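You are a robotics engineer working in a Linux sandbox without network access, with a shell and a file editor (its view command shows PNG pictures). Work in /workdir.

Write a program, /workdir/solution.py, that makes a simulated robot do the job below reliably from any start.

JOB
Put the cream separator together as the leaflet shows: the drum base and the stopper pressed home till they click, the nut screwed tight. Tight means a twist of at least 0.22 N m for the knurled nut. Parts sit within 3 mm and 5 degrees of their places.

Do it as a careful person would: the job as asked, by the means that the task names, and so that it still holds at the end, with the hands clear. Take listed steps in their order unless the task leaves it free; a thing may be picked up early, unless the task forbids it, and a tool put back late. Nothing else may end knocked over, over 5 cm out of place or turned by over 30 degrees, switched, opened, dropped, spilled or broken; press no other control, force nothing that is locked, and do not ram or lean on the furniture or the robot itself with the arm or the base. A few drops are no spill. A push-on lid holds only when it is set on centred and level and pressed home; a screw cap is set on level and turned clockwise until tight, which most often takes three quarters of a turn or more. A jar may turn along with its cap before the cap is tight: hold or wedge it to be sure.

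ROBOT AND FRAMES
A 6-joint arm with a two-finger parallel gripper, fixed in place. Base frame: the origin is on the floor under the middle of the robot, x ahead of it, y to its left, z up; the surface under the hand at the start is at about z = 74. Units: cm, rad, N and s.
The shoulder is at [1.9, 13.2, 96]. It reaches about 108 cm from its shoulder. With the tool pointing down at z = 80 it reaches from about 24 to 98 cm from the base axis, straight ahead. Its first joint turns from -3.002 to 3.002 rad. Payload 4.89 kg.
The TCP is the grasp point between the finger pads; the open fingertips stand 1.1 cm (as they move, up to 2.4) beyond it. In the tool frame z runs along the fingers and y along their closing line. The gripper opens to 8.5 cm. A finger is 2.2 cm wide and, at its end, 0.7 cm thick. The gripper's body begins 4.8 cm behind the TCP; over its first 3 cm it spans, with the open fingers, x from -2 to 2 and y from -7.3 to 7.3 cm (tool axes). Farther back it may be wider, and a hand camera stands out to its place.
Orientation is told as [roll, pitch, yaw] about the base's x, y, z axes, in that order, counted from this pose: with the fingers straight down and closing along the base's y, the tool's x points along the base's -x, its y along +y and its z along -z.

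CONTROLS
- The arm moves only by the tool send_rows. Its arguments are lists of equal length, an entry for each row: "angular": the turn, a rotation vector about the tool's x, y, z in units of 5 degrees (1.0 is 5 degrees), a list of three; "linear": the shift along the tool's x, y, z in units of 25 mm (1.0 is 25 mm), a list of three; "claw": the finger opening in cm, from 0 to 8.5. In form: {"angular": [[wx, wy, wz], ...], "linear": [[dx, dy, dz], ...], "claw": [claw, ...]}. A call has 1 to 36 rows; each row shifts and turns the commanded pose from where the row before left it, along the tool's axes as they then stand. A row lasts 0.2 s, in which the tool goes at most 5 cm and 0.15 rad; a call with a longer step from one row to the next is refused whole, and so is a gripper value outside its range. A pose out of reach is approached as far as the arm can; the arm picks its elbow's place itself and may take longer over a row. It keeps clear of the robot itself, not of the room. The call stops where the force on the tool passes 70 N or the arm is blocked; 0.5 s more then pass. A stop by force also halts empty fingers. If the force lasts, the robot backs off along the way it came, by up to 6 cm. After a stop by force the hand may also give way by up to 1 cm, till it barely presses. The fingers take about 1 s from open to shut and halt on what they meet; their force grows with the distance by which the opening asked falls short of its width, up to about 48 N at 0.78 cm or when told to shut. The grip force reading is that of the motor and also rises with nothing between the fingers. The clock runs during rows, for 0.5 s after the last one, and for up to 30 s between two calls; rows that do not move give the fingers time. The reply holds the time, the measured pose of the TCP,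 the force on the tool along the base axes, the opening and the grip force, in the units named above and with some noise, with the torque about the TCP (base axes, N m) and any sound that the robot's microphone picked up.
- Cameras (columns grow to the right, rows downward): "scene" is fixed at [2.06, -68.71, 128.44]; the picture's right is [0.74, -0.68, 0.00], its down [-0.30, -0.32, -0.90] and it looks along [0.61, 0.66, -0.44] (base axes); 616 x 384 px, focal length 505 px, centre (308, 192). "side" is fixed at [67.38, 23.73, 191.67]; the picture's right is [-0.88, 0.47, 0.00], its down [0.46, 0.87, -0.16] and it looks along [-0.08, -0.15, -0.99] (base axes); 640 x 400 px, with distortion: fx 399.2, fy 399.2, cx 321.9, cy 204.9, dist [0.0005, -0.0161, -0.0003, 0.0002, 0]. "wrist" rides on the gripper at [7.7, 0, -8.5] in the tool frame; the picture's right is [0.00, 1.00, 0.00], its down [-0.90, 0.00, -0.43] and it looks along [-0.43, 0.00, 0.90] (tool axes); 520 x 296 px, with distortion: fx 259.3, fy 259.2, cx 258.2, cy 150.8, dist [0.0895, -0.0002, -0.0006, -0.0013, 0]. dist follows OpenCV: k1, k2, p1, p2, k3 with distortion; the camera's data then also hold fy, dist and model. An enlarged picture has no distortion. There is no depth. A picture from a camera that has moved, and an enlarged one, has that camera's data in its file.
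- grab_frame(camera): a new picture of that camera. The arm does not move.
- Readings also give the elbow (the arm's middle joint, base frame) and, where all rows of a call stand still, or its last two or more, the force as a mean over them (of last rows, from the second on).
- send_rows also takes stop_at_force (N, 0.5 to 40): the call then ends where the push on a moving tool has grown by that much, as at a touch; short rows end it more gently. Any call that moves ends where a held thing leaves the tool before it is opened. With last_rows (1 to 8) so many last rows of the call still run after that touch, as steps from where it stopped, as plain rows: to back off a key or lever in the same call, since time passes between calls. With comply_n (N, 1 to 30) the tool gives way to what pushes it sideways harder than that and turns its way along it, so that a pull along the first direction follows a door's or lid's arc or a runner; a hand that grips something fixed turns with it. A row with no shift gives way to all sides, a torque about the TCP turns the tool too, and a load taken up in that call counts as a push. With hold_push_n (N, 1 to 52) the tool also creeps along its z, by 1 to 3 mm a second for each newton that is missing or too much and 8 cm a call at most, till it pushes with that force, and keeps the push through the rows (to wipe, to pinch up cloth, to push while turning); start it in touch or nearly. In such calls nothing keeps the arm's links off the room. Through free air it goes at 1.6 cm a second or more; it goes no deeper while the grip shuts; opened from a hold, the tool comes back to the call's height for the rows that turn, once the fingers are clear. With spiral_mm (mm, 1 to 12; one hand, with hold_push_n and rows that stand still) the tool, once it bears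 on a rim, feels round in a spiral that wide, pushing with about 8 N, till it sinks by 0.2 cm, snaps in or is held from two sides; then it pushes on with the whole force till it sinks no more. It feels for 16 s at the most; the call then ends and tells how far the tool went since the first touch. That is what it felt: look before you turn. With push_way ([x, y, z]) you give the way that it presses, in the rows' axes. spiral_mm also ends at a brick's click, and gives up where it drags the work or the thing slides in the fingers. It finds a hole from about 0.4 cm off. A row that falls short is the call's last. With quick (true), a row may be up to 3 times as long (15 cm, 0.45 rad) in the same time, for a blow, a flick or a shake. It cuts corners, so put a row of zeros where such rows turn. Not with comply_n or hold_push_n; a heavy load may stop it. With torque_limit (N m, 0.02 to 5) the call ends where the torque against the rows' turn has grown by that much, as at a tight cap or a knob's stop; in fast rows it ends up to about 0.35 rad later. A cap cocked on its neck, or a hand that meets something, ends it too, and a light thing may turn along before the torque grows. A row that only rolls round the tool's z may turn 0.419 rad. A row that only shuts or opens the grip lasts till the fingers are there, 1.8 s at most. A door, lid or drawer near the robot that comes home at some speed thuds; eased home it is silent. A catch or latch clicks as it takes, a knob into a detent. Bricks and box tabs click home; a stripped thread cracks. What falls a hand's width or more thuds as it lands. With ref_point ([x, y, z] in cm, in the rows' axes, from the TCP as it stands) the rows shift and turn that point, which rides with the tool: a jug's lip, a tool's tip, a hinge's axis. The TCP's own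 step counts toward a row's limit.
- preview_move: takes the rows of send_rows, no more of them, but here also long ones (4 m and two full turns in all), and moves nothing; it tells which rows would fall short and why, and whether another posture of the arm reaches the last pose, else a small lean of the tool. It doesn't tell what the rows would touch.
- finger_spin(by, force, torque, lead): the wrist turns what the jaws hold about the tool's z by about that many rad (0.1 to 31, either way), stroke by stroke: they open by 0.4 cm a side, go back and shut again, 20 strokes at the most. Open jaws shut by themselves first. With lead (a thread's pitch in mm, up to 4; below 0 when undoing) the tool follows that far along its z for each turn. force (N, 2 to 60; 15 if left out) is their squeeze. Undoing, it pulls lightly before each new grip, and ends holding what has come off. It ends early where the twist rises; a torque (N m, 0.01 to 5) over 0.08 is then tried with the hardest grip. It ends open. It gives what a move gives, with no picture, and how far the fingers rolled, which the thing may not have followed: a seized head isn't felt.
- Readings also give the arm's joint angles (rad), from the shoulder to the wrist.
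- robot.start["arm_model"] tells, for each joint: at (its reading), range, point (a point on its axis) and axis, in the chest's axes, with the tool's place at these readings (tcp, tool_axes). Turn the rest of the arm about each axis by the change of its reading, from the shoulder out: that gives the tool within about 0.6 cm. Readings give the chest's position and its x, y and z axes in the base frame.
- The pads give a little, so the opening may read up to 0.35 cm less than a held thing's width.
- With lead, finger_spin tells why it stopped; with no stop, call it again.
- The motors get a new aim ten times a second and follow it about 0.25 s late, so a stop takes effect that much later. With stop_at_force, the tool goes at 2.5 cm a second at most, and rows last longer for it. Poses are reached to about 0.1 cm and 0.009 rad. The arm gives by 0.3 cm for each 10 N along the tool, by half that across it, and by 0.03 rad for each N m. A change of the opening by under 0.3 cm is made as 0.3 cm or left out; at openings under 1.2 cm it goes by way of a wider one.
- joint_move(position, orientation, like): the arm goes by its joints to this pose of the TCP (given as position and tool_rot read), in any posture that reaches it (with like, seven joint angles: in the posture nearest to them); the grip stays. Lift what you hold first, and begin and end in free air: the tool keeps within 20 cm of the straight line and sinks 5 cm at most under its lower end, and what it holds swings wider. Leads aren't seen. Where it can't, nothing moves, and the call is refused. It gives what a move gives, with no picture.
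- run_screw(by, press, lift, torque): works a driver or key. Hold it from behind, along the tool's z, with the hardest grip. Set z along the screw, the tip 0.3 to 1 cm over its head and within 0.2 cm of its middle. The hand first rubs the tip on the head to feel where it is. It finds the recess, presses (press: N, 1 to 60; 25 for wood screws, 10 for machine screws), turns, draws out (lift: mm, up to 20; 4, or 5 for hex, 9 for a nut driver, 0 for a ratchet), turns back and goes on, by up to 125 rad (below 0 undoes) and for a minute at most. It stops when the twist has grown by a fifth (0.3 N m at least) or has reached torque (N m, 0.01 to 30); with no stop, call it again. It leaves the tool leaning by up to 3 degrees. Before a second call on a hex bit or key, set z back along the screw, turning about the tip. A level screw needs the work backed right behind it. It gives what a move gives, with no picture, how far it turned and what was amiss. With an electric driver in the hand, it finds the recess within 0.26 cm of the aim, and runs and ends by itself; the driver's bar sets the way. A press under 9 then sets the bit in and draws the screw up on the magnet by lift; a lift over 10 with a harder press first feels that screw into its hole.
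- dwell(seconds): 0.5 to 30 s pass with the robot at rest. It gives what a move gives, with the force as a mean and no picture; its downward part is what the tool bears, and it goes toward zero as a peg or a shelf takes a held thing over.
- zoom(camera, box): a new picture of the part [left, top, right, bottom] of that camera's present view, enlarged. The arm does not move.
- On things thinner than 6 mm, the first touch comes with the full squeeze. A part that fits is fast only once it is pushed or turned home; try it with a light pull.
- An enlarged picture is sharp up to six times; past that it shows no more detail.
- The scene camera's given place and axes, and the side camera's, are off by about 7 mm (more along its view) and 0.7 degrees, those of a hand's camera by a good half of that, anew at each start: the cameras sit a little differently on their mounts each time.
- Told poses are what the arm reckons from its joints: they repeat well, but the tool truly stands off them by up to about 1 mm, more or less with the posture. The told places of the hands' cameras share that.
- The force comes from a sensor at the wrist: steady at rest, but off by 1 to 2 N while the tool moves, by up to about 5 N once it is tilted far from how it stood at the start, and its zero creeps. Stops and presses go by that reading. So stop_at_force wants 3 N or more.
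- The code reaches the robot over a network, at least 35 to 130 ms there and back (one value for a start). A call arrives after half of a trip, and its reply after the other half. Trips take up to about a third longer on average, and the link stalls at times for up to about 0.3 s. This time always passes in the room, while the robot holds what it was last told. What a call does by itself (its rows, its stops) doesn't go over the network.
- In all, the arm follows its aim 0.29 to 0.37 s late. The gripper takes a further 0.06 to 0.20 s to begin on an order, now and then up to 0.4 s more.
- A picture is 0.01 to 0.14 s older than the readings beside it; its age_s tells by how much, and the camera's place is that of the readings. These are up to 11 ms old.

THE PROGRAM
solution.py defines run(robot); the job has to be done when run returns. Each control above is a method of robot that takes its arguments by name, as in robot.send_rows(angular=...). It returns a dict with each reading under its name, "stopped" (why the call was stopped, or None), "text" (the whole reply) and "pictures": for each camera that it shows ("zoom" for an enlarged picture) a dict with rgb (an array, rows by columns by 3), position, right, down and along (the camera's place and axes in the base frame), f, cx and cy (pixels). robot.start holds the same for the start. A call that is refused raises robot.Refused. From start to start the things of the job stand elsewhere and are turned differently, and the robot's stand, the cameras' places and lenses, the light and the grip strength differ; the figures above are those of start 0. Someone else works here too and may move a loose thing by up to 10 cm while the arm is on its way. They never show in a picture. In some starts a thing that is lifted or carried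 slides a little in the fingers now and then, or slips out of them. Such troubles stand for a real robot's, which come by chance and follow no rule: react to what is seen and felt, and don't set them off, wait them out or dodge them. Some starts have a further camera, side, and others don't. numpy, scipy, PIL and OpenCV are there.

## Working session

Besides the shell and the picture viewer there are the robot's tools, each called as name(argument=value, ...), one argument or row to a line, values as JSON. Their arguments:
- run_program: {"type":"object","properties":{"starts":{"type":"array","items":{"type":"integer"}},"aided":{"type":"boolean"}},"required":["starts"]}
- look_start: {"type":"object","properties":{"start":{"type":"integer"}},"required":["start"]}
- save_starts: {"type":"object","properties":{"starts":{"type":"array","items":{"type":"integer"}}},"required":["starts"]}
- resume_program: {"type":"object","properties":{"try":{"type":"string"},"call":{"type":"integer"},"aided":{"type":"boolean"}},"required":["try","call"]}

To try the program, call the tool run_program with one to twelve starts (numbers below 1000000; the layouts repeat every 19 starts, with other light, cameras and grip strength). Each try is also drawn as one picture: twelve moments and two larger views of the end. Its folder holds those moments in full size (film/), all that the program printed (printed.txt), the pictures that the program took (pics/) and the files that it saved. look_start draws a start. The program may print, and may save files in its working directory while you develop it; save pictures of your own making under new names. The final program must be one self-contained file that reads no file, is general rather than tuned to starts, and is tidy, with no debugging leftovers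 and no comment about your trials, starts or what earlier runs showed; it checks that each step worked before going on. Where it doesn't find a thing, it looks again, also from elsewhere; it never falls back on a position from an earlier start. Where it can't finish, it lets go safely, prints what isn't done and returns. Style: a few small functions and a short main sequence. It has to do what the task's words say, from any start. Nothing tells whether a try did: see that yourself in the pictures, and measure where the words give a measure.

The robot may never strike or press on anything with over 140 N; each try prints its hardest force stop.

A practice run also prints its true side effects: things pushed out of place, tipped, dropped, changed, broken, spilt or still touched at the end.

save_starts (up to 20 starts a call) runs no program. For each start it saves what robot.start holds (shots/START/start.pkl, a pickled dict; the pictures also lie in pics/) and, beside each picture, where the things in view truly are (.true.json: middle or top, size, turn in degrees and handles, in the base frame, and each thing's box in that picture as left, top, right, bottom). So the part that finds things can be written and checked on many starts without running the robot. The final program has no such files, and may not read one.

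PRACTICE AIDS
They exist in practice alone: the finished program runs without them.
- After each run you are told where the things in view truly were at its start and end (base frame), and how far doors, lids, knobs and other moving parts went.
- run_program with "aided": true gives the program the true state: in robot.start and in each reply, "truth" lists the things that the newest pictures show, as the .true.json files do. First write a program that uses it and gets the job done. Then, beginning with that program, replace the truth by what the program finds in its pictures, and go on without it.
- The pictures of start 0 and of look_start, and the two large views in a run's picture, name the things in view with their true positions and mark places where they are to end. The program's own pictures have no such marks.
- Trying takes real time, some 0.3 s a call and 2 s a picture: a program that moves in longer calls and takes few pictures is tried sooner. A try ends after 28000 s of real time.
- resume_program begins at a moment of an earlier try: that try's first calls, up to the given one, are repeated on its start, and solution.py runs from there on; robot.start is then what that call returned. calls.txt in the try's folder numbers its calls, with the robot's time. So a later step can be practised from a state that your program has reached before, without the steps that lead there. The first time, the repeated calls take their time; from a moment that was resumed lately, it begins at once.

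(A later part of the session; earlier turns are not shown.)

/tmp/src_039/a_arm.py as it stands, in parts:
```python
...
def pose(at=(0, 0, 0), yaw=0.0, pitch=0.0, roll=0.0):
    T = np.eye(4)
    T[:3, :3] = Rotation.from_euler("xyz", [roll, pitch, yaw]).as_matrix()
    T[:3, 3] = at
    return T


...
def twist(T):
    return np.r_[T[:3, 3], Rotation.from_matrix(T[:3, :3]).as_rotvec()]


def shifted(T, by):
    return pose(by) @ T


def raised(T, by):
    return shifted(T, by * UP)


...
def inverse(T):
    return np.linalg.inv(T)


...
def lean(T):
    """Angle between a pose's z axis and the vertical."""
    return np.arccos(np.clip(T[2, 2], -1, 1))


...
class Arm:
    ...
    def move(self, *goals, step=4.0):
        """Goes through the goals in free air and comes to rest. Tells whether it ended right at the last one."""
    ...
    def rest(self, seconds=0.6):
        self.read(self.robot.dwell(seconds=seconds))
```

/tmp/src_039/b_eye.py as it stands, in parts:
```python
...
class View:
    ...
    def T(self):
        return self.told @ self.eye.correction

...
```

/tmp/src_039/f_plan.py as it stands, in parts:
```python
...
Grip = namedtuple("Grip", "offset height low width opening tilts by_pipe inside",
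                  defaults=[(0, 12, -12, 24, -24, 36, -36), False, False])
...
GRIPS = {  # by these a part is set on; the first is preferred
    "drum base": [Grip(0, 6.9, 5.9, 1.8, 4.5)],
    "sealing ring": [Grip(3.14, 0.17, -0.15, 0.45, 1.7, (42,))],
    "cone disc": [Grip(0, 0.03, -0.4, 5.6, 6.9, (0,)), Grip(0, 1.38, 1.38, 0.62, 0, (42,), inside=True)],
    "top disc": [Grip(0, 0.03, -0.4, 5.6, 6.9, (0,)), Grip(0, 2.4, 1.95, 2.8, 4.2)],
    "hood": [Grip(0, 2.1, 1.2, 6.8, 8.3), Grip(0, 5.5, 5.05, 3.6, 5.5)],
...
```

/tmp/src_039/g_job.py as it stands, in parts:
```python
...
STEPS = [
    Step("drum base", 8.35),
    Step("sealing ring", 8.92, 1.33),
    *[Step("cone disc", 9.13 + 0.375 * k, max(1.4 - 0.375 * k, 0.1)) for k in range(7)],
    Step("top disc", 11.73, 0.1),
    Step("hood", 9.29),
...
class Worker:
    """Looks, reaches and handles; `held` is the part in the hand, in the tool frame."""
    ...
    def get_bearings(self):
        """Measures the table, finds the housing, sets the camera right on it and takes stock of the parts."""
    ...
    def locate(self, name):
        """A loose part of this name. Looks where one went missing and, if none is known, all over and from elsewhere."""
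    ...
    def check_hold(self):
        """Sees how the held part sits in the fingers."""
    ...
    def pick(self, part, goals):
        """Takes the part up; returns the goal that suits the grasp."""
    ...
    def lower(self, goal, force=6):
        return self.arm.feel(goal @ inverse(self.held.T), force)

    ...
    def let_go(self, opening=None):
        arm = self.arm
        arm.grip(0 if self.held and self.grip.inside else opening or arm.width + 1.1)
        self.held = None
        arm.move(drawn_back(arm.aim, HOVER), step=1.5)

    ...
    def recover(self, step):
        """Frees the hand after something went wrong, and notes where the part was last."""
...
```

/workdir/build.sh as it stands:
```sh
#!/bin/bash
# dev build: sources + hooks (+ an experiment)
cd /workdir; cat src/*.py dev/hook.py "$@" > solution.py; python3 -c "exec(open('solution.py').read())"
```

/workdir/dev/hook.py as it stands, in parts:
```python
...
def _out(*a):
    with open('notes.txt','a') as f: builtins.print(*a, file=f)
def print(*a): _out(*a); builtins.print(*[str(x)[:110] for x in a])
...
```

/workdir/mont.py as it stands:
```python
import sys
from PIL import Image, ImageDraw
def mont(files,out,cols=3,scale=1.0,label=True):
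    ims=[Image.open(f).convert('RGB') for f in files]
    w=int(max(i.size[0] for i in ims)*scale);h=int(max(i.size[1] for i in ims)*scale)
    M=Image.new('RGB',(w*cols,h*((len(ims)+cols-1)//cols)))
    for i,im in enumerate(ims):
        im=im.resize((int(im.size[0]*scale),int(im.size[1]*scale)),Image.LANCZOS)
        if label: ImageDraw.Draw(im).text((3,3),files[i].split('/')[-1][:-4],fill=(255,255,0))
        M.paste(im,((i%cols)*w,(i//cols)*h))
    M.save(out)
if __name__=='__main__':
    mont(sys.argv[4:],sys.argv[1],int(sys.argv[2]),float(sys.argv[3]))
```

View /workdir/pics/a.png

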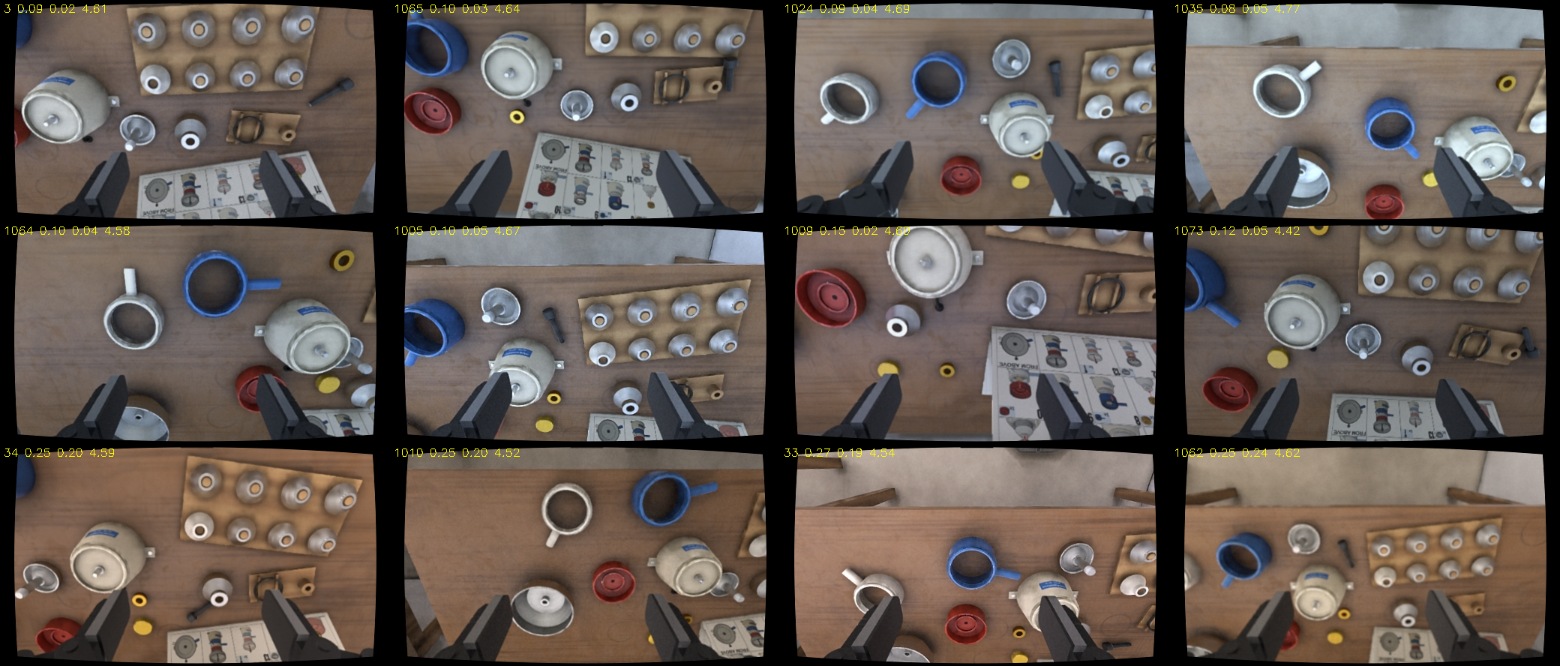

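```bash
cd /workdir && cat runs/041_start116/printed.txt; ls runs/041_start116/pics/*zoom.png | wc -l; grep -n -i "left the" runs/041_start116/calls.txt | cut -c1-200; python3 mont.py pics/a.png 6 0.55 $(ls runs/041_start116/pics/*zoom.png | sed -n '92,133p')
```

```text
Going over it again, as the arm was stopped on its way: stopped in row 4: the held thing left the tool; the commanded pose is now the measured one.
Going over it again, as the arm was stopped on its way: stopped in row 12: the held thing left the tool; the commanded pose is now the measured one.
Going over it again, as the cream spout is not to be seen.
Going over it again, as the cream spout is not to be seen.
Going over it again, as the cream spout is not to be seen.
Stopped, as the cream spout is not to be seen. Not put on: cream spout, float chamber, float, milk bowl, stopper.
332
```

View /workdir/pics/a.png

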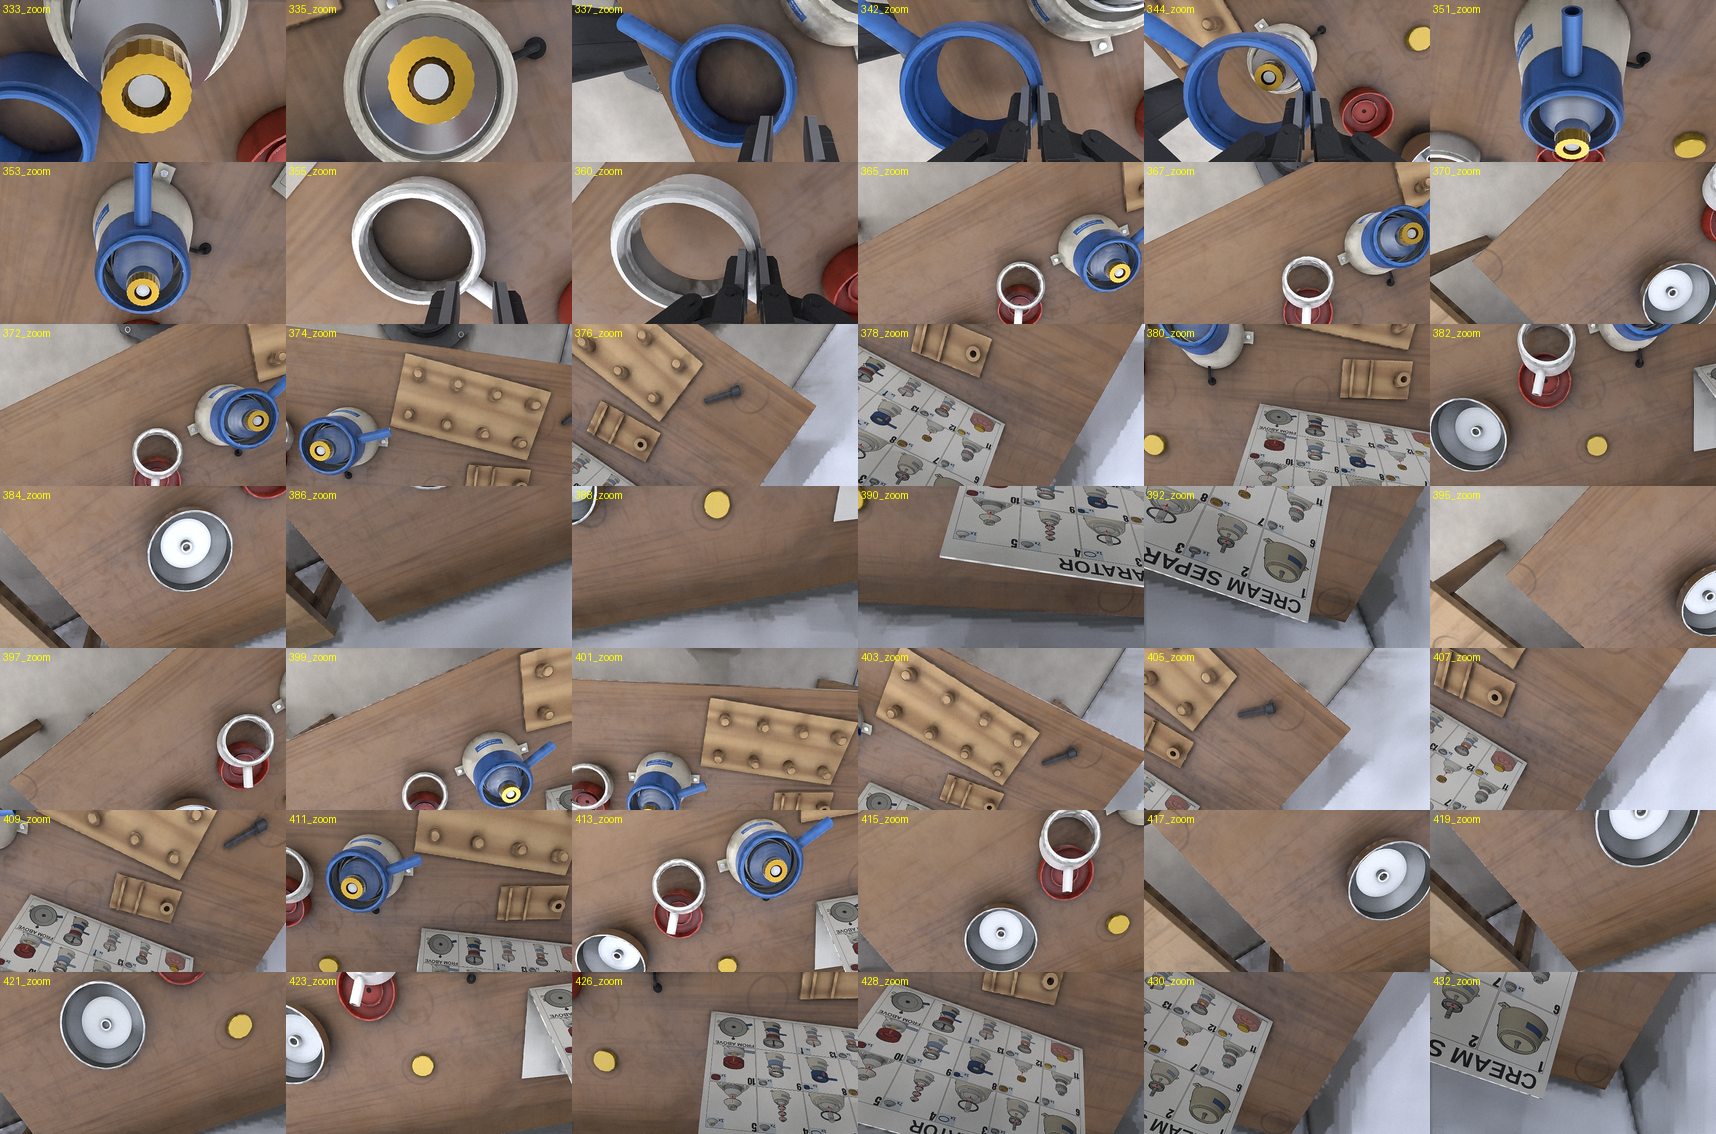

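```bash
cd /workdir && cat runs/041_start112/printed.txt; ls runs/041_start112/pics/*zoom.png | wc -l; python3 mont.py pics/a.png 4 0.8 $(ls runs/041_start112/pics/*zoom.png | sed -n '85,100p'); head -3 runs/041_start112/calls.txt | cut -c1-300
```

```text
Going over it again, as the skim milk spout is not to be seen.
Going over it again, as the skim milk spout is not to be seen.
Going over it again, as the skim milk spout is not to be seen.
Stopped, as the skim milk spout is not to be seen. Not put on: skim milk spout, cream spout, float chamber, float, milk bowl, stopper.
285
1 1.5 s send_rows
2 4.6 s send_rows
3 4.6 s zoom
```

View /workdir/pics/a.png

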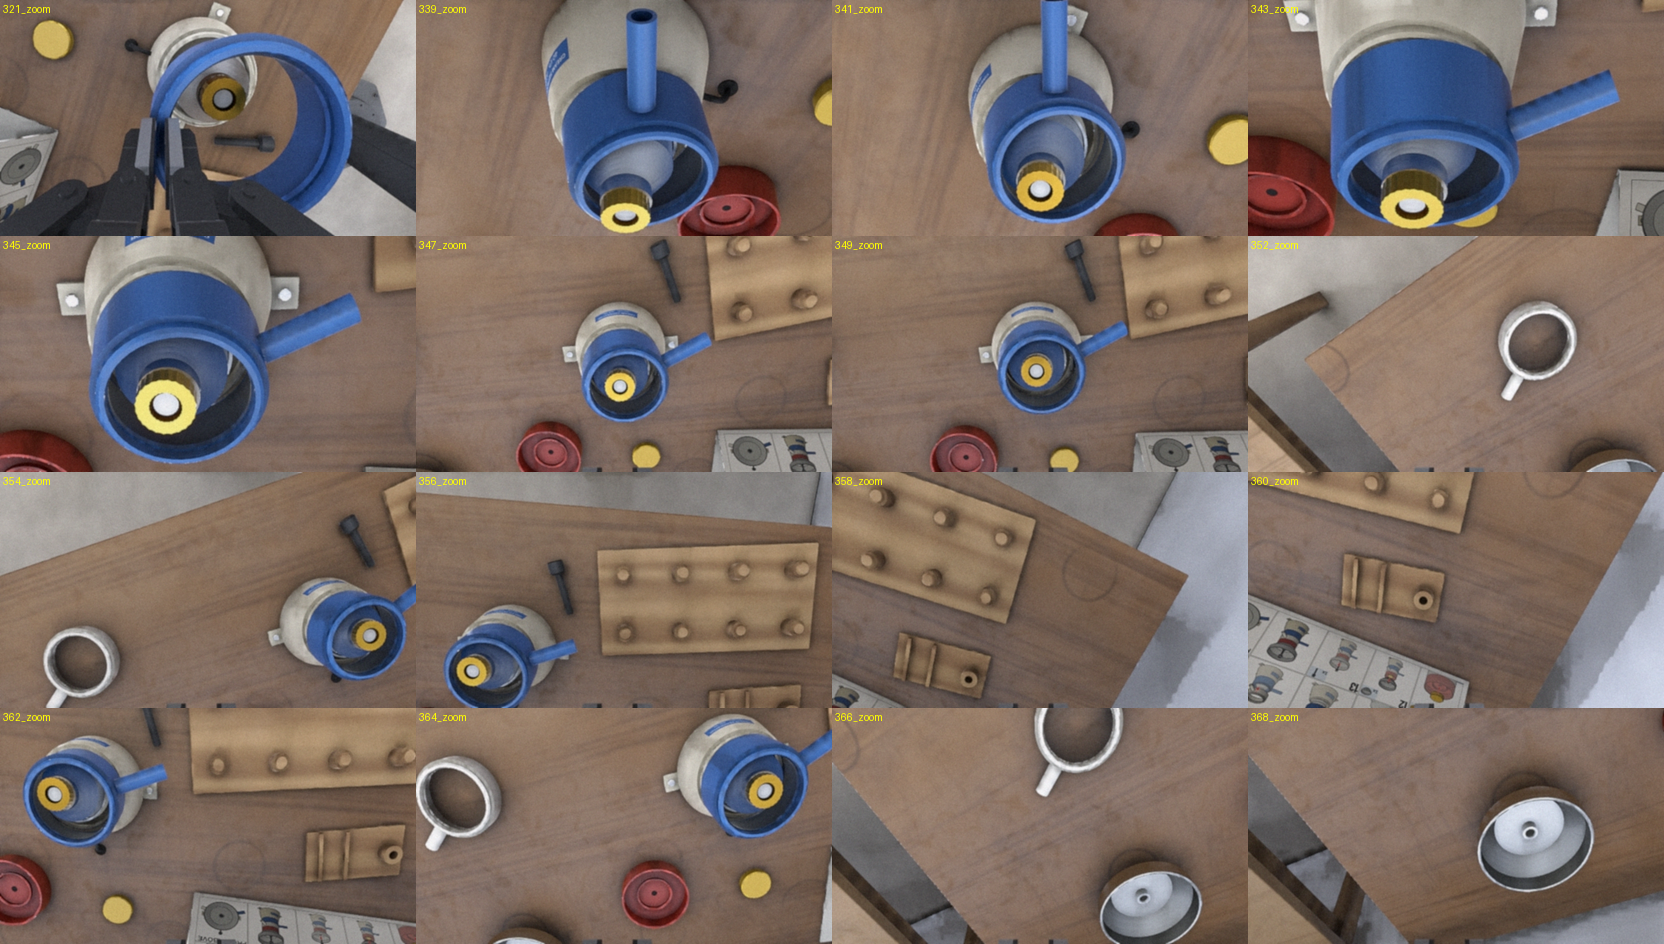

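```bash
cd /workdir && sed -n '312,340p' runs/041_start112/calls.txt | tr '\n' ';'; ./build.sh; cat dev/n.sh; cat dev/ed.py
```

```text
312 810.3 s zoom;313 814.0 s send_rows;314 814.0 s zoom;315 816.5 s send_rows;316 816.6 s zoom;317 820.1 s send_rows;318 820.2 s zoom;319 823.7 s send_rows;320 823.7 s zoom;321 827.2 s send_rows;322 827.3 s zoom;323 829.8 s send_rows;324 829.8 s zoom;325 833.1 s send_rows;326 833.2 s zoom;327 836.7 s send_rows;328 836.8 s zoom;329 840.3 s send_rows;330 840.3 s zoom;331 855.9 s send_rows;332 856.0 s zoom;333 858.9 s send_rows;334 859.0 s zoom;335 862.1 s send_rows;336 862.1 s zoom;337 865.2 s send_rows;338 865.3 s zoom;339 868.4 s send_rows;340 868.4 s zoom;#!/bin/bash
# the unusual lines of the notes
for d in "$@"; do echo "--- $d"; grep -v 'calibrate\|^corr\|sight.* 0\.[789]\|hold.* 0\.[789]\|hold.* 1\.0\|lowered -*0\.[0-3]\|inspect.* [01]\.[0789].* d \[-*0.0[0-9]*, -*0.0[0-9]*, -*0.[01]\|^Going\|click .* \]$\|in hand\|nut on\|   ring' $d/notes.txt | cut -c1-150; done
def sub(f,a,b,n=1):
    f={'a':'src/a_arm.py','b':'src/b_eye.py','c':'src/c_shapes.py','d':'src/d_fit.py','e':'src/e_find.py','f':'src/f_plan.py','g':'src/g_job.py'}.get(f,f)
    s=open(f).read(); assert s.count(a)>=1,(f,a); open(f,'w').write(s.replace(a,b) if n==0 else s.replace(a,b,n))
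def between(f,a,b,new):
    f={'a':'src/a_arm.py','b':'src/b_eye.py','c':'src/c_shapes.py','d':'src/d_fit.py','e':'src/e_find.py','f':'src/f_plan.py','g':'src/g_job.py'}.get(f,f)
    s=open(f).read(); i=s.index(a); j=s.index(b,i) if b else len(s); open(f,'w').write(s[:i]+new+s[j:])
```

run_program(
  starts=[112],
)

```text
start 112: the program ran to its end; ended at 1480 s after 501 calls; force stops 0; side effects: none; picture: runs/047_start112/film.png
truly, at the start (base frame, cm): sealing ring middle [82.0, 26.6, 75.9], turned -82.0 degrees; cone disc middle [58.7, 32.0, 77.1], turned -84.0 degrees; cone disc middle [59.6, 23.5, 77.1], turned -84.0 degrees; cone disc middle [60.5, 15.1, 77.1], turned -84.0 degrees; cone disc middle [61.5, 6.7, 77.1], turned -84.0 degrees; cone disc middle [67.1, 32.9, 77.1], turned -84.0 degrees; cone disc middle [68.0, 24.5, 77.1], turned -84.0 degrees; cone disc middle [69.0, 16.0, 77.1], turned -84.0 degrees; top disc middle [69.9, 7.6, 77.5], turned -84.0 degrees; drum hood middle [82.1, 14.1, 77.0], turned -67.0 degrees; skim milk spout middle [65.8, -29.5, 76.9], turned -42.0 degrees; cream spout middle [69.6, -49.7, 76.1], turned -54.0 degrees; float chamber middle [90.6, -23.9, 75.9], turned 15.0 degrees; yellow float middle [93.2, -7.3, 74.8], turned 154.0 degrees; milk bowl middle [97.8, -48.6, 77.5], turned -65.0 degrees; drum base middle [59.6, -12.8, 77.9], turned 45.0 degrees
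truly, at the end (base frame, cm): sealing ring middle [74.1, -10.0, 83.1], turned -86.0 degrees; cone disc middle [74.0, -10.0, 86.3], turned -77.0 degrees; cone disc middle [74.1, -10.0, 85.6], turned -77.0 degrees; cone disc middle [74.0, -10.0, 84.9], turned -79.0 degrees; cone disc middle [74.0, -10.0, 84.2], turned -88.0 degrees; cone disc middle [74.0, -10.0, 86.0], turned -78.0 degrees; cone disc middle [74.0, -10.0, 85.2], turned -77.0 degrees; cone disc middle [74.0, -10.0, 84.5], turned -88.0 degrees; top disc middle [74.0, -10.0, 87.1], turned -77.0 degrees; drum hood middle [73.9, -10.0, 86.3], turned -66.0 degrees; skim milk spout middle [71.8, -30.2, 76.9], turned 139.0 degrees; cream spout middle [68.9, -51.2, 76.1], turned -56.0 degrees; float chamber middle [90.6, -23.9, 75.9], turned 15.0 degrees; yellow float middle [93.2, -7.3, 74.8], turned 154.0 degrees; milk bowl middle [97.8, -48.6, 77.5], turned -65.0 degrees; drum base middle [74.0, -10.0, 86.3], turned 45.0 degrees
Going over it again, as the arm was stopped on its way: stopped in row 6: the held thing left the tool; the co
Going over it again, as the arm was stopped on its way: stopped in row 17: the held thing left the tool; the c
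Going over it again, as the fingers missed the skim milk spout.
Going over it again, as the fingers missed the skim milk spout.
Going over it again, as the fingers missed the skim milk spout.
Going over it again, as the skim milk spout can only be set on from a better place.
Going over it again, as the arm was stopped on its way: stopped in row 8: the held thing left the tool; the co
Going over it again, as the arm was stopped on its way: stopped in row 11: the held thing left the tool; the c
Going over it again, as the skim milk spout can only be set on from a better place.
Going over it again, as the skim milk spout can only be set on from a better place.
Going over it again, as the arm was stopped on its way: stopped in row 36: the held thing left the tool; the c
Stopped, as the skim milk spout can only be set on from a better place. Not put on: skim milk spout, cream spo
```

```bash
cd /workdir; ls runs | tail -3; sed -n '/nut/,$p' runs/047_start112/notes.txt | cut -c1-200 | tail -75
```

```text
041_start117
041_start118
047_start112
#56 sight nut 0.94 d [-0.04, -0.08, 0.01] rot [-0.0, 0.0, 0.0]
#57 hold nut 0.97 d [0.04, 0.04, 0.11] rot [0.2, 0.3, 0.0]
#58 hold nut 0.96 d [-0.03, 0.01, -0.02] rot [-0.5, 0.2, -0.0]
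   nut on 0.89 [t527 F[0.0, -0.9, 0.8] w3.29 6: touch; the commanded pose now lies on the row's ]
   spun 0.60 [t594 F[-0.1, 0.0, -0.4] w4.87  ['fingers rolled: 16.581', 'strokes: 6']]
   spun 0.29 [t662 F[-0.5, -0.5, 0.1] w4.93  ['fingers rolled: 15.708', 'strokes: 6']]
   spun 0.26 [t698 F[0.0, 0.0, 0.2] w4.93 the twist at the wrist rose to the torque asked fo ['fingers rolled: 3.508', 'strokes: 4']]
#60 inspect nut 0.96 d [-0.0, -0.01, 0.07] rot [-0.6, -0.4, 0.0]
#61 sight skim milk spout 0.81 d [-0.0, -0.05, 0.05] rot [0.0, -0.0, 0.0]
   trouble [t719 F[-0.1, 0.4, -0.4] w0.00 6: the held thing left the tool; the commanded pos ]
Going over it again, as the arm was stopped on its way: stopped in row 6: the held thing left the tool; the commanded pose is now the measured one.
#64 study skim milk spout 0.86 d [-0.02, 0.03, 0.12] rot [0.0, 0.1, -0.2]
#65 sight skim milk spout 0.91 d [0.03, -0.06, 0.02] rot [-0.0, -0.0, -0.0]
#66 hold skim milk spout 0.91 d [0.11, 0.22, 0.09] rot [0.3, 0.6, -2.8]
   trouble [t784 F[0.2, -0.1, -0.5] w0.00 17: the held thing left the tool; the commanded po ['heard: thud']]
Going over it again, as the arm was stopped on its way: stopped in row 17: the held thing left the tool; the commanded pose is now the measured one.
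#69 study skim milk spout 0.91 d [-0.08, -0.05, 0.11] rot [0.0, 0.1, -0.2]
#70 sight skim milk spout 0.95 d [-0.06, -0.06, -0.01] rot [-0.0, 0.0, -0.1]
   trouble [t854 F[-1.4, 0.7, -0.3] w0.00  ]
Going over it again, as the fingers missed the skim milk spout.
#73 study skim milk spout 0.83 d [-0.05, -0.02, 0.16] rot [0.1, 0.2, 0.0]
#76 study cream spout 0.76 d [-0.04, 0.06, 0.09] rot [0.5, 0.1, 0.0]
#77 sight skim milk spout 0.59 d [-0.84, -0.13, -0.0] rot [-0.0, 0.0, -0.0]
#80 study skim milk spout 0.87 d [-0.01, -0.01, -0.06] rot [-0.2, -0.2, -0.0]
   trouble [t994 F[-1.2, 0.8, -0.4] w0.00  ]
Going over it again, as the fingers missed the skim milk spout.
#83 study skim milk spout 0.90 d [0.03, -0.06, 0.15] rot [0.0, 0.0, -0.1]
#84 sight skim milk spout 0.76 d [-0.21, -0.02, -0.02] rot [0.0, 0.0, -0.0]
   trouble [t1065 F[-0.5, 0.4, -0.6] w0.00  ]
Going over it again, as the fingers missed the skim milk spout.
#87 study skim milk spout 0.89 d [-0.02, -0.03, 0.11] rot [0.1, 0.1, -0.1]
#88 sight skim milk spout 0.70 d [-0.15, -0.02, -0.04] rot [-0.0, -0.0, 0.1]
#91 study skim milk spout 0.89 d [-0.02, -0.01, 0.01] rot [-0.2, -0.0, 0.1]
#92 hold skim milk spout 0.80 d [0.05, 0.08, -0.11] rot [0.1, -0.1, 0.0]
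   trouble [t1160 F[-2.5, 1.9, -1.8] w1.80  ]
Going over it again, as the skim milk spout can only be set on from a better place.
   trouble [t1175 F[-1.1, 0.0, -1.0] w0.00 8: the held thing left the tool; the commanded pos ['heard: thud']]
Going over it again, as the arm was stopped on its way: stopped in row 8: the held thing left the tool; the commanded pose is now the measured one.
#95 study skim milk spout 0.79 d [1.87, -2.79, -3.94] rot [-40.4, -69.4, 31.5]
#96 sight skim milk spout 0.91 d [0.06, 0.03, -0.02] rot [-0.0, 0.0, -2.2]
#97 hold skim milk spout 0.89 d [-0.1, 0.05, -0.01] rot [-0.5, 1.0, 0.0]
   trouble [t1242 F[-0.8, -0.3, -0.2] w0.00 11: the held thing left the tool; the commanded po ]
Going over it again, as the arm was stopped on its way: stopped in row 11: the held thing left the tool; the commanded pose is now the measured one.
#99 study skim milk spout 0.87 d [-0.07, 0.02, 0.23] rot [0.0, 0.1, 47.8]
#100 sight skim milk spout 0.93 d [0.01, -0.03, -0.12] rot [-0.0, -0.0, 0.0]
#101 hold skim milk spout 0.80 d [-0.24, 0.12, 0.0] rot [1.1, -0.3, -0.0]
   trouble [t1290 F[-0.7, -0.2, -1.6] w0.53  ]
Going over it again, as the skim milk spout can only be set on from a better place.
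#104 study skim milk spout 0.89 d [-0.01, -0.04, 0.14] rot [0.0, -0.0, -0.0]
#105 sight skim milk spout 0.88 d [-0.03, -0.05, -0.03] rot [-0.0, -0.0, -0.4]
#106 hold skim milk spout 0.85 d [0.07, -0.01, -0.02] rot [-0.2, -0.0, -0.2]
   trouble [t1378 F[-1.2, -0.1, -1.9] w1.80  ]
Going over it again, as the skim milk spout can only be set on from a better place.
   trouble [t1391 F[-0.7, 0.7, -0.5] w0.00 36: the held thing left the tool; the commanded po ['heard: thud']]
Going over it again, as the arm was stopped on its way: stopped in row 36: the held thing left the tool; the commanded pose is now the measured one.
#109 study skim milk spout 0.91 d [-0.06, 0.02, 0.12] rot [0.2, -0.4, 0.4]
#112 study stopper 0.57 d [0.04, -0.01, -0.24] rot [13.8, 5.8, -1.8]
#113 sight skim milk spout 0.94 d [-0.04, -0.08, -0.03] rot [-0.0, 0.0, 0.0]
#114 hold skim milk spout 0.78 d [-0.17, -0.1, 0.06] rot [1.3, 0.5, 0.0]
   trouble [t1458 F[-1.8, 0.3, -2.4] w0.56  ]
Stopped, as the skim milk spout can only be set on from a better place. Not put on: skim milk spout, cream spout, float chamber, float, milk bowl, stopper.
```

```bash
cd /workdir && d=runs/047_start112; python3 mont.py pics/a.png 4 0.8 $(for n in 061 065 066 068 070 072 077 084 088 092 095 096 097 100 101 105 106 109 113 114; do echo $d/d$n.jpg; done); head -60 $d/notes.txt | grep -v "^#\|calibrate" | cut -c1-130 | head -20
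```

```text
corr [0.1393, 0.2277, -0.0271, -0.0009, 0.001, -0.0012] housing [74.07, -9.96, 74.06, -0.0, 0.0, -0.03] loose 18 edges [-22.0, -69
   lowered 0.41 [t136 F[-0.2, 0.3, 0.4] w1.80 9: touch; the commanded pose now lies on the row's ]
   in hand 0.19 [t138 F[-2.1, -0.2, 18.0] w1.80  ]
   click 15 0.07 [t149 F[-3.0, 1.2, 14.4] w0.00  ]
   click 25 0.01 [t151 F[-3.4, 1.4, 25.1] w0.00  ]
   click 35 -0.06 [t154 F[-6.1, 3.1, 35.0] w0.00  ['heard: snap']]
   ring -0.32 [t191 F[0.0, -0.8, 0.4] w0.37  ]
   lowered 0.06 [t223 F[0.2, -0.3, -0.1] w5.77  ]
   lowered 0.06 [t254 F[0.0, -0.5, -0.1] w5.77  ]
   lowered 0.07 [t285 F[-0.3, -0.1, -0.2] w5.77  ]
   lowered 0.08 [t317 F[0.5, -0.2, -0.6] w5.74  ]
   lowered 0.02 [t351 F[0.2, 0.2, 1.6] w5.52  ]
   lowered -0.02 [t386 F[0.0, -0.5, 2.6] w5.49  ]
   lowered 0.04 [t418 F[-0.2, 0.1, 1.6] w5.49  ]
   lowered 0.22 [t451 F[0.2, -0.2, 2.8] w5.49  ]
```

View /workdir/pics/a.png

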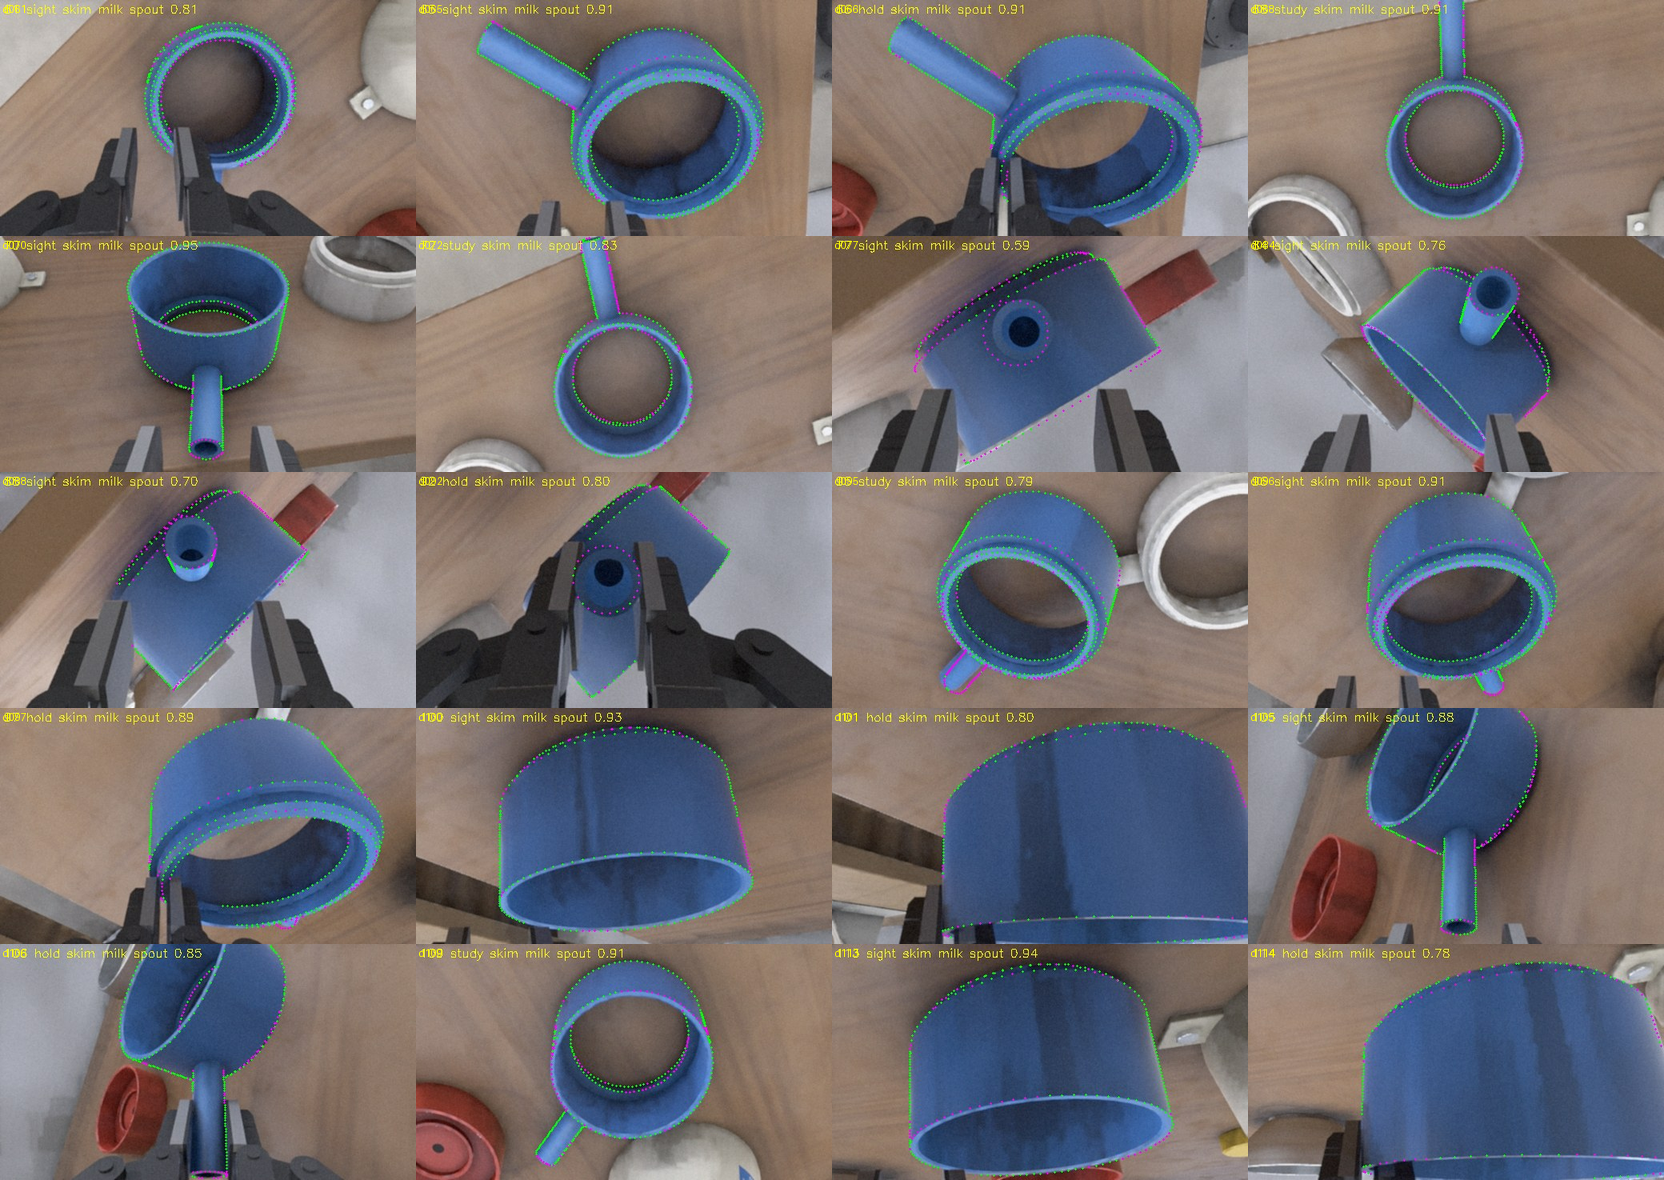

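```bash
cd /workdir && for d in runs/0[234]*; do if [ -f $d/notes.txt ]; then awk -v d=${d#runs/} '/^#/{last=$0} /trouble.*left the tool/{split(last,a," d \\["); print d, a[1]}' $d/notes.txt; fi; done; echo; grep -c "left the tool" runs/0{39,40,41}*/printed.txt | grep -v ":0"; for s in 115 117; do echo == $s; cut -c1-120 runs/041_start$s/printed.txt; done
```

```text
027_start16 #51 sight hood 0.90
030_start0 #1 sight drum base 0.90
030_start16 #67 hold cream spout 0.92
032_start25 #34 sight cone disc 0.81
032_start31 #27 hold skim milk spout 0.94
033_start47 #39 sight cone disc 0.91
037_start45 #31 sight cone disc 0.82
037_start47 #39 sight cone disc 0.88
037_start47 #78 sight cone disc 0.90
047_start112 #61 sight skim milk spout 0.81
047_start112 #66 hold skim milk spout 0.91
047_start112 #92 hold skim milk spout 0.80
047_start112 #97 hold skim milk spout 0.89
047_start112 #106 hold skim milk spout 0.85

runs/039_start104/printed.txt:1
runs/041_start115/printed.txt:1
runs/041_start116/printed.txt:2
runs/041_start117/printed.txt:2
== 115
Going over it again, as the top disc doesn't sit right in the fingers.
Going over it again, as the arm was stopped on its way: stopped in row 16: the held thing left the tool; the commanded p
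Going over it again, as the cream spout can only be set on from a better place.
Going over it again, as the fingers missed the stopper.
The separator is put together.
== 117
Going over it again, as the arm was stopped on its way: stopped in row 3: the held thing left the tool; the commanded po
Going over it again, as the arm was stopped on its way: stopped in row 5: the held thing left the tool; the commanded po
The separator is put together.
```

```bash
cd /workdir && for d in runs/0[234]*; do if [ -f $d/notes.txt ]; then grep -h "hold.*spout" $d/notes.txt | awk -v d=${d#runs/} '{print d, $0}' | cut -c1-110; fi; done | awk '{k=$1; if (k!=p) printf "\n%s:", k; p=k; s=$0; sub(/.* spout /,"",s); sub(/ d \[.*\] rot /," ",s); printf " %s %s;", substr($4,1,1), s}' | cut -c1-260
```

```text
026_start11: s 0.87 [0.1, -0.4, 3.5]; s 0.84 [-0.6, -0.4, -0.0]; s 0.84 [-0.4, 0.7, -0.0]; s 0.88 [0.1, 0.0, -2.3]; c 0.84 [0.0, -0.1, -0.7]; c 0.84 [-0.1, 0.0, -0.0];
026_start12: s 0.85 [0.2, -1.4, 5.7]; s 0.87 [-0.2, 0.1, -3.4]; s 0.80 [-0.2, -1.1, 2.6]; s 0.77 [0.1, 0.0, 0.2]; c 0.86 [0.3, 0.0, 1.1]; c 0.85 [0.0, -0.2, -1.1];
026_start17: s 0.86 [-0.3, 0.9, 5.4]; s 0.84 [0.1, 0.1, 4.4]; s 0.77 [0.1, 0.1, -5.7]; s 0.76 [-0.1, -0.1, -4.6]; s 0.79 [0.9, -0.3, 2.3]; s 0.77 [0.1, -0.1, -5.7]; s 0.79 [-0.1, -0.3, 5.7]; s 0.74 [-0.0, -0.2, -2.3]; s 0.80 [-0.2, 0.8, -4.6]; s 0.80 [0.0, 0.3
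026_start6: s 0.86 [0.5, 1.0, -3.5]; s 0.85 [-0.3, 0.4, -1.1]; s 0.76 [0.3, 0.3, -3.4]; s 0.78 [-0.0, -0.3, -4.6]; s 0.87 [-0.4, -0.2, -0.8]; s 0.83 [-0.0, 0.0, 2.3]; c 0.82 [0.1, 0.2, 0.5]; c 0.85 [0.1, 0.1, -0.1];
026_start8: s 0.73 [-0.9, 0.2, -2.8]; s 0.76 [-0.7, -0.4, 0.3]; c 0.84 [-0.2, -0.0, 0.6]; c 0.85 [-0.1, 0.0, -0.1];
026_start9: s 0.56 [0.3, -0.9, -4.6]; s 0.72 [-1.4, 0.1, -0.1]; c 0.83 [0.1, 0.1, 0.4]; c 0.78 [-0.1, -0.1, 0.0];
027_start10: s 0.86 [0.2, -0.0, -0.0]; s 0.88 [0.0, -0.0, -0.0]; c 0.92 [-0.1, 0.0, 0.0]; c 0.91 [0.0, 0.3, 0.0];
027_start13: s 0.96 [0.2, 0.2, -0.4]; s 0.96 [-0.0, 0.2, -0.3]; c 0.91 [0.0, -0.2, -1.4]; c 0.93 [0.1, -0.0, 0.0];
027_start15: s 0.89 [1.7, 0.7, -0.0]; s 0.93 [-0.2, 0.3, -0.0]; c 0.92 [-0.2, -0.1, -0.0]; c 0.91 [-0.1, -0.0, -0.0];
027_start4: s 0.90 [-0.8, 1.4, 0.3]; s 0.90 [-0.2, 0.1, 0.7]; c 0.90 [0.0, 0.0, 0.0]; c 0.87 [0.0, -0.2, 0.0];
027_start5: s 0.91 [0.1, 0.1, 0.0]; s 0.92 [-0.5, 0.3, -0.0]; c 0.89 [-0.1, -0.0, 0.0]; c 0.92 [-0.1, -0.1, -0.0];
029_start42: s 0.90 [-0.4, 1.3, 0.5]; s 0.91 [-0.4, 0.1, 0.8]; c 0.90 [-0.0, -0.0, 0.0]; c 0.91 [-0.7, -0.4, 0.0];
029_start48: s 0.92 [-0.1, -0.2, -0.9]; s 0.91 [-0.1, -0.2, -0.1]; c 0.87 [-0.2, -0.0, -0.0]; c 0.88 [0.1, -0.1, 0.0];
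030_start0: s 0.87 [-0.4, -0.7, -0.0]; s 0.89 [0.1, -0.3, 0.0]; c 0.91 [-0.1, -0.0, -0.5]; c 0.93 [0.1, -0.1, 0.1];
030_start13: s 0.34 [1.8, 10.7, 0.5]; s 0.89 [-0.3, 0.1, -3.5]; s 0.89 [-0.3, -0.1, 0.0]; c 0.92 [0.0, -0.1, -0.1]; c 0.90 [-0.1, -0.1, 0.0];
030_start14: s 0.84 [0.3, 0.2, -2.4]; s 0.90 [0.0, -0.0, 0.2]; c 0.85 [0.2, -0.0, 0.0]; c 0.88 [0.1, -0.1, -0.0];
030_start16: s 0.96 [0.3, -0.5, -2.8]; s 0.95 [0.1, -0.1, -0.0]; c 0.92 [-0.1, -0.0, 0.2]; c 0.84 [-0.9, 0.1, -0.0]; c 0.83 [1.3, 0.4, -0.0]; c 0.80 [0.5, 0.5, -0.0];
031_start31: c 0.78 [-2.5, -0.0, -0.0];
032_start31: c 0.76 [-2.3, -0.7, 0.0]; c 0.72 [0.7, 0.5, 0.0]; c 0.91 [-0.0, 0.0, 0.0]; s 0.84 [-0.1, -0.4, -0.0]; s 0.86 [-0.1, -0.2, 0.6]; s 0.94 [-0.1, 0.1, -0.6]; s 0.94 [0.0, -0.7, 0.0];
038_start25: c 0.94 [-0.1, -0.1, 0.0]; s 0.90 [-0.6, -0.8, 0.0]; s 0.85 [-0.2, -0.3, 0.0]; c 0.92 [-0.1, 0.1, 0.0]; c 0.93 [-0.2, 0.4, -1.0]; c 0.92 [-0.1, -0.0, -0.2];
038_start42: s 0.70 [0.3, -0.4, -1.9]; s 0.95 [-1.7, 1.6, -0.7]; c 0.86 [-0.1, 0.1, -0.0]; c 0.87 [0.1, 0.2, 0.0];
047_start112: s 0.91 [0.3, 0.6, -2.8]; s 0.80 [0.1, -0.1, 0.0]; s 0.89 [-0.5, 1.0, 0.0]; s 0.80 [1.1, -0.3, -0.0]; s 0.85 [-0.2, -0.0, -0.2]; s 0.78 [1.3, 0.5, 0.0];
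```

```bash
cd /workdir && cat > dev/e14.py <<'EOF'

def run(robot):
    w = Worker(robot); arm = w.arm
    w.get_bearings()
    name = "skim milk spout"
    tests = {"collar": Grip(4.67, 5.4, 5.1, 0.6, 1.8, (0, 12, -12)), "wall": Grip(4.75, 4.4, 3.5, 1.27, 2.6, (0, 12, -12)),
             "pipe": Grip(0, 1.7, None, 1.8, 3.5, (90, -90), True)}
    for k in range(3):
        for tag in ("wall", "pipe", "collar"):
            GRIPS[name] = [tests[tag]]
            try:
                part = w.locate(name); home = part.T.copy(); w.shunned = []
                if lean(part.T) > 0.3:
                    print("toppled"); return
                arm.rest(); f0 = arm.force.copy()
                w.pick(part, [part.T])
                arm.rest(); _out(tag, "grip", arm.reply["grip_force"], "w", arm.width, "df", (arm.force - f0).round(2).tolist(), arm.reply["wrist_torque"])
                A = arm.aim; H0 = w.held.T
                for turn in (0.9, -0.9):
                    B = raised(A, 14); C = shifted(B @ pose(yaw=turn), (-3, 10 * turn, 0))
                    arm.move(B, C, step=2.5); arm.move(B, A, step=2.5)
                w.check_hold()
                d = twist(w.held.T @ inverse(H0)); print(tag, "ok", (w.held.T - H0)[:3, 3].round(2).tolist(), np.degrees(d[3:]).round(1).tolist())
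                w.lower(raised(part.T, -0.3), 4); part.T = arm.T @ w.held.T; w.let_go(); w.bench.loose.append(part)
            except Trouble as t:
                print(tag, "TROUBLE", t); w.recover(STEPS[12])
EOF
./build.sh dev/e14.py
```

```text
(no output)
```

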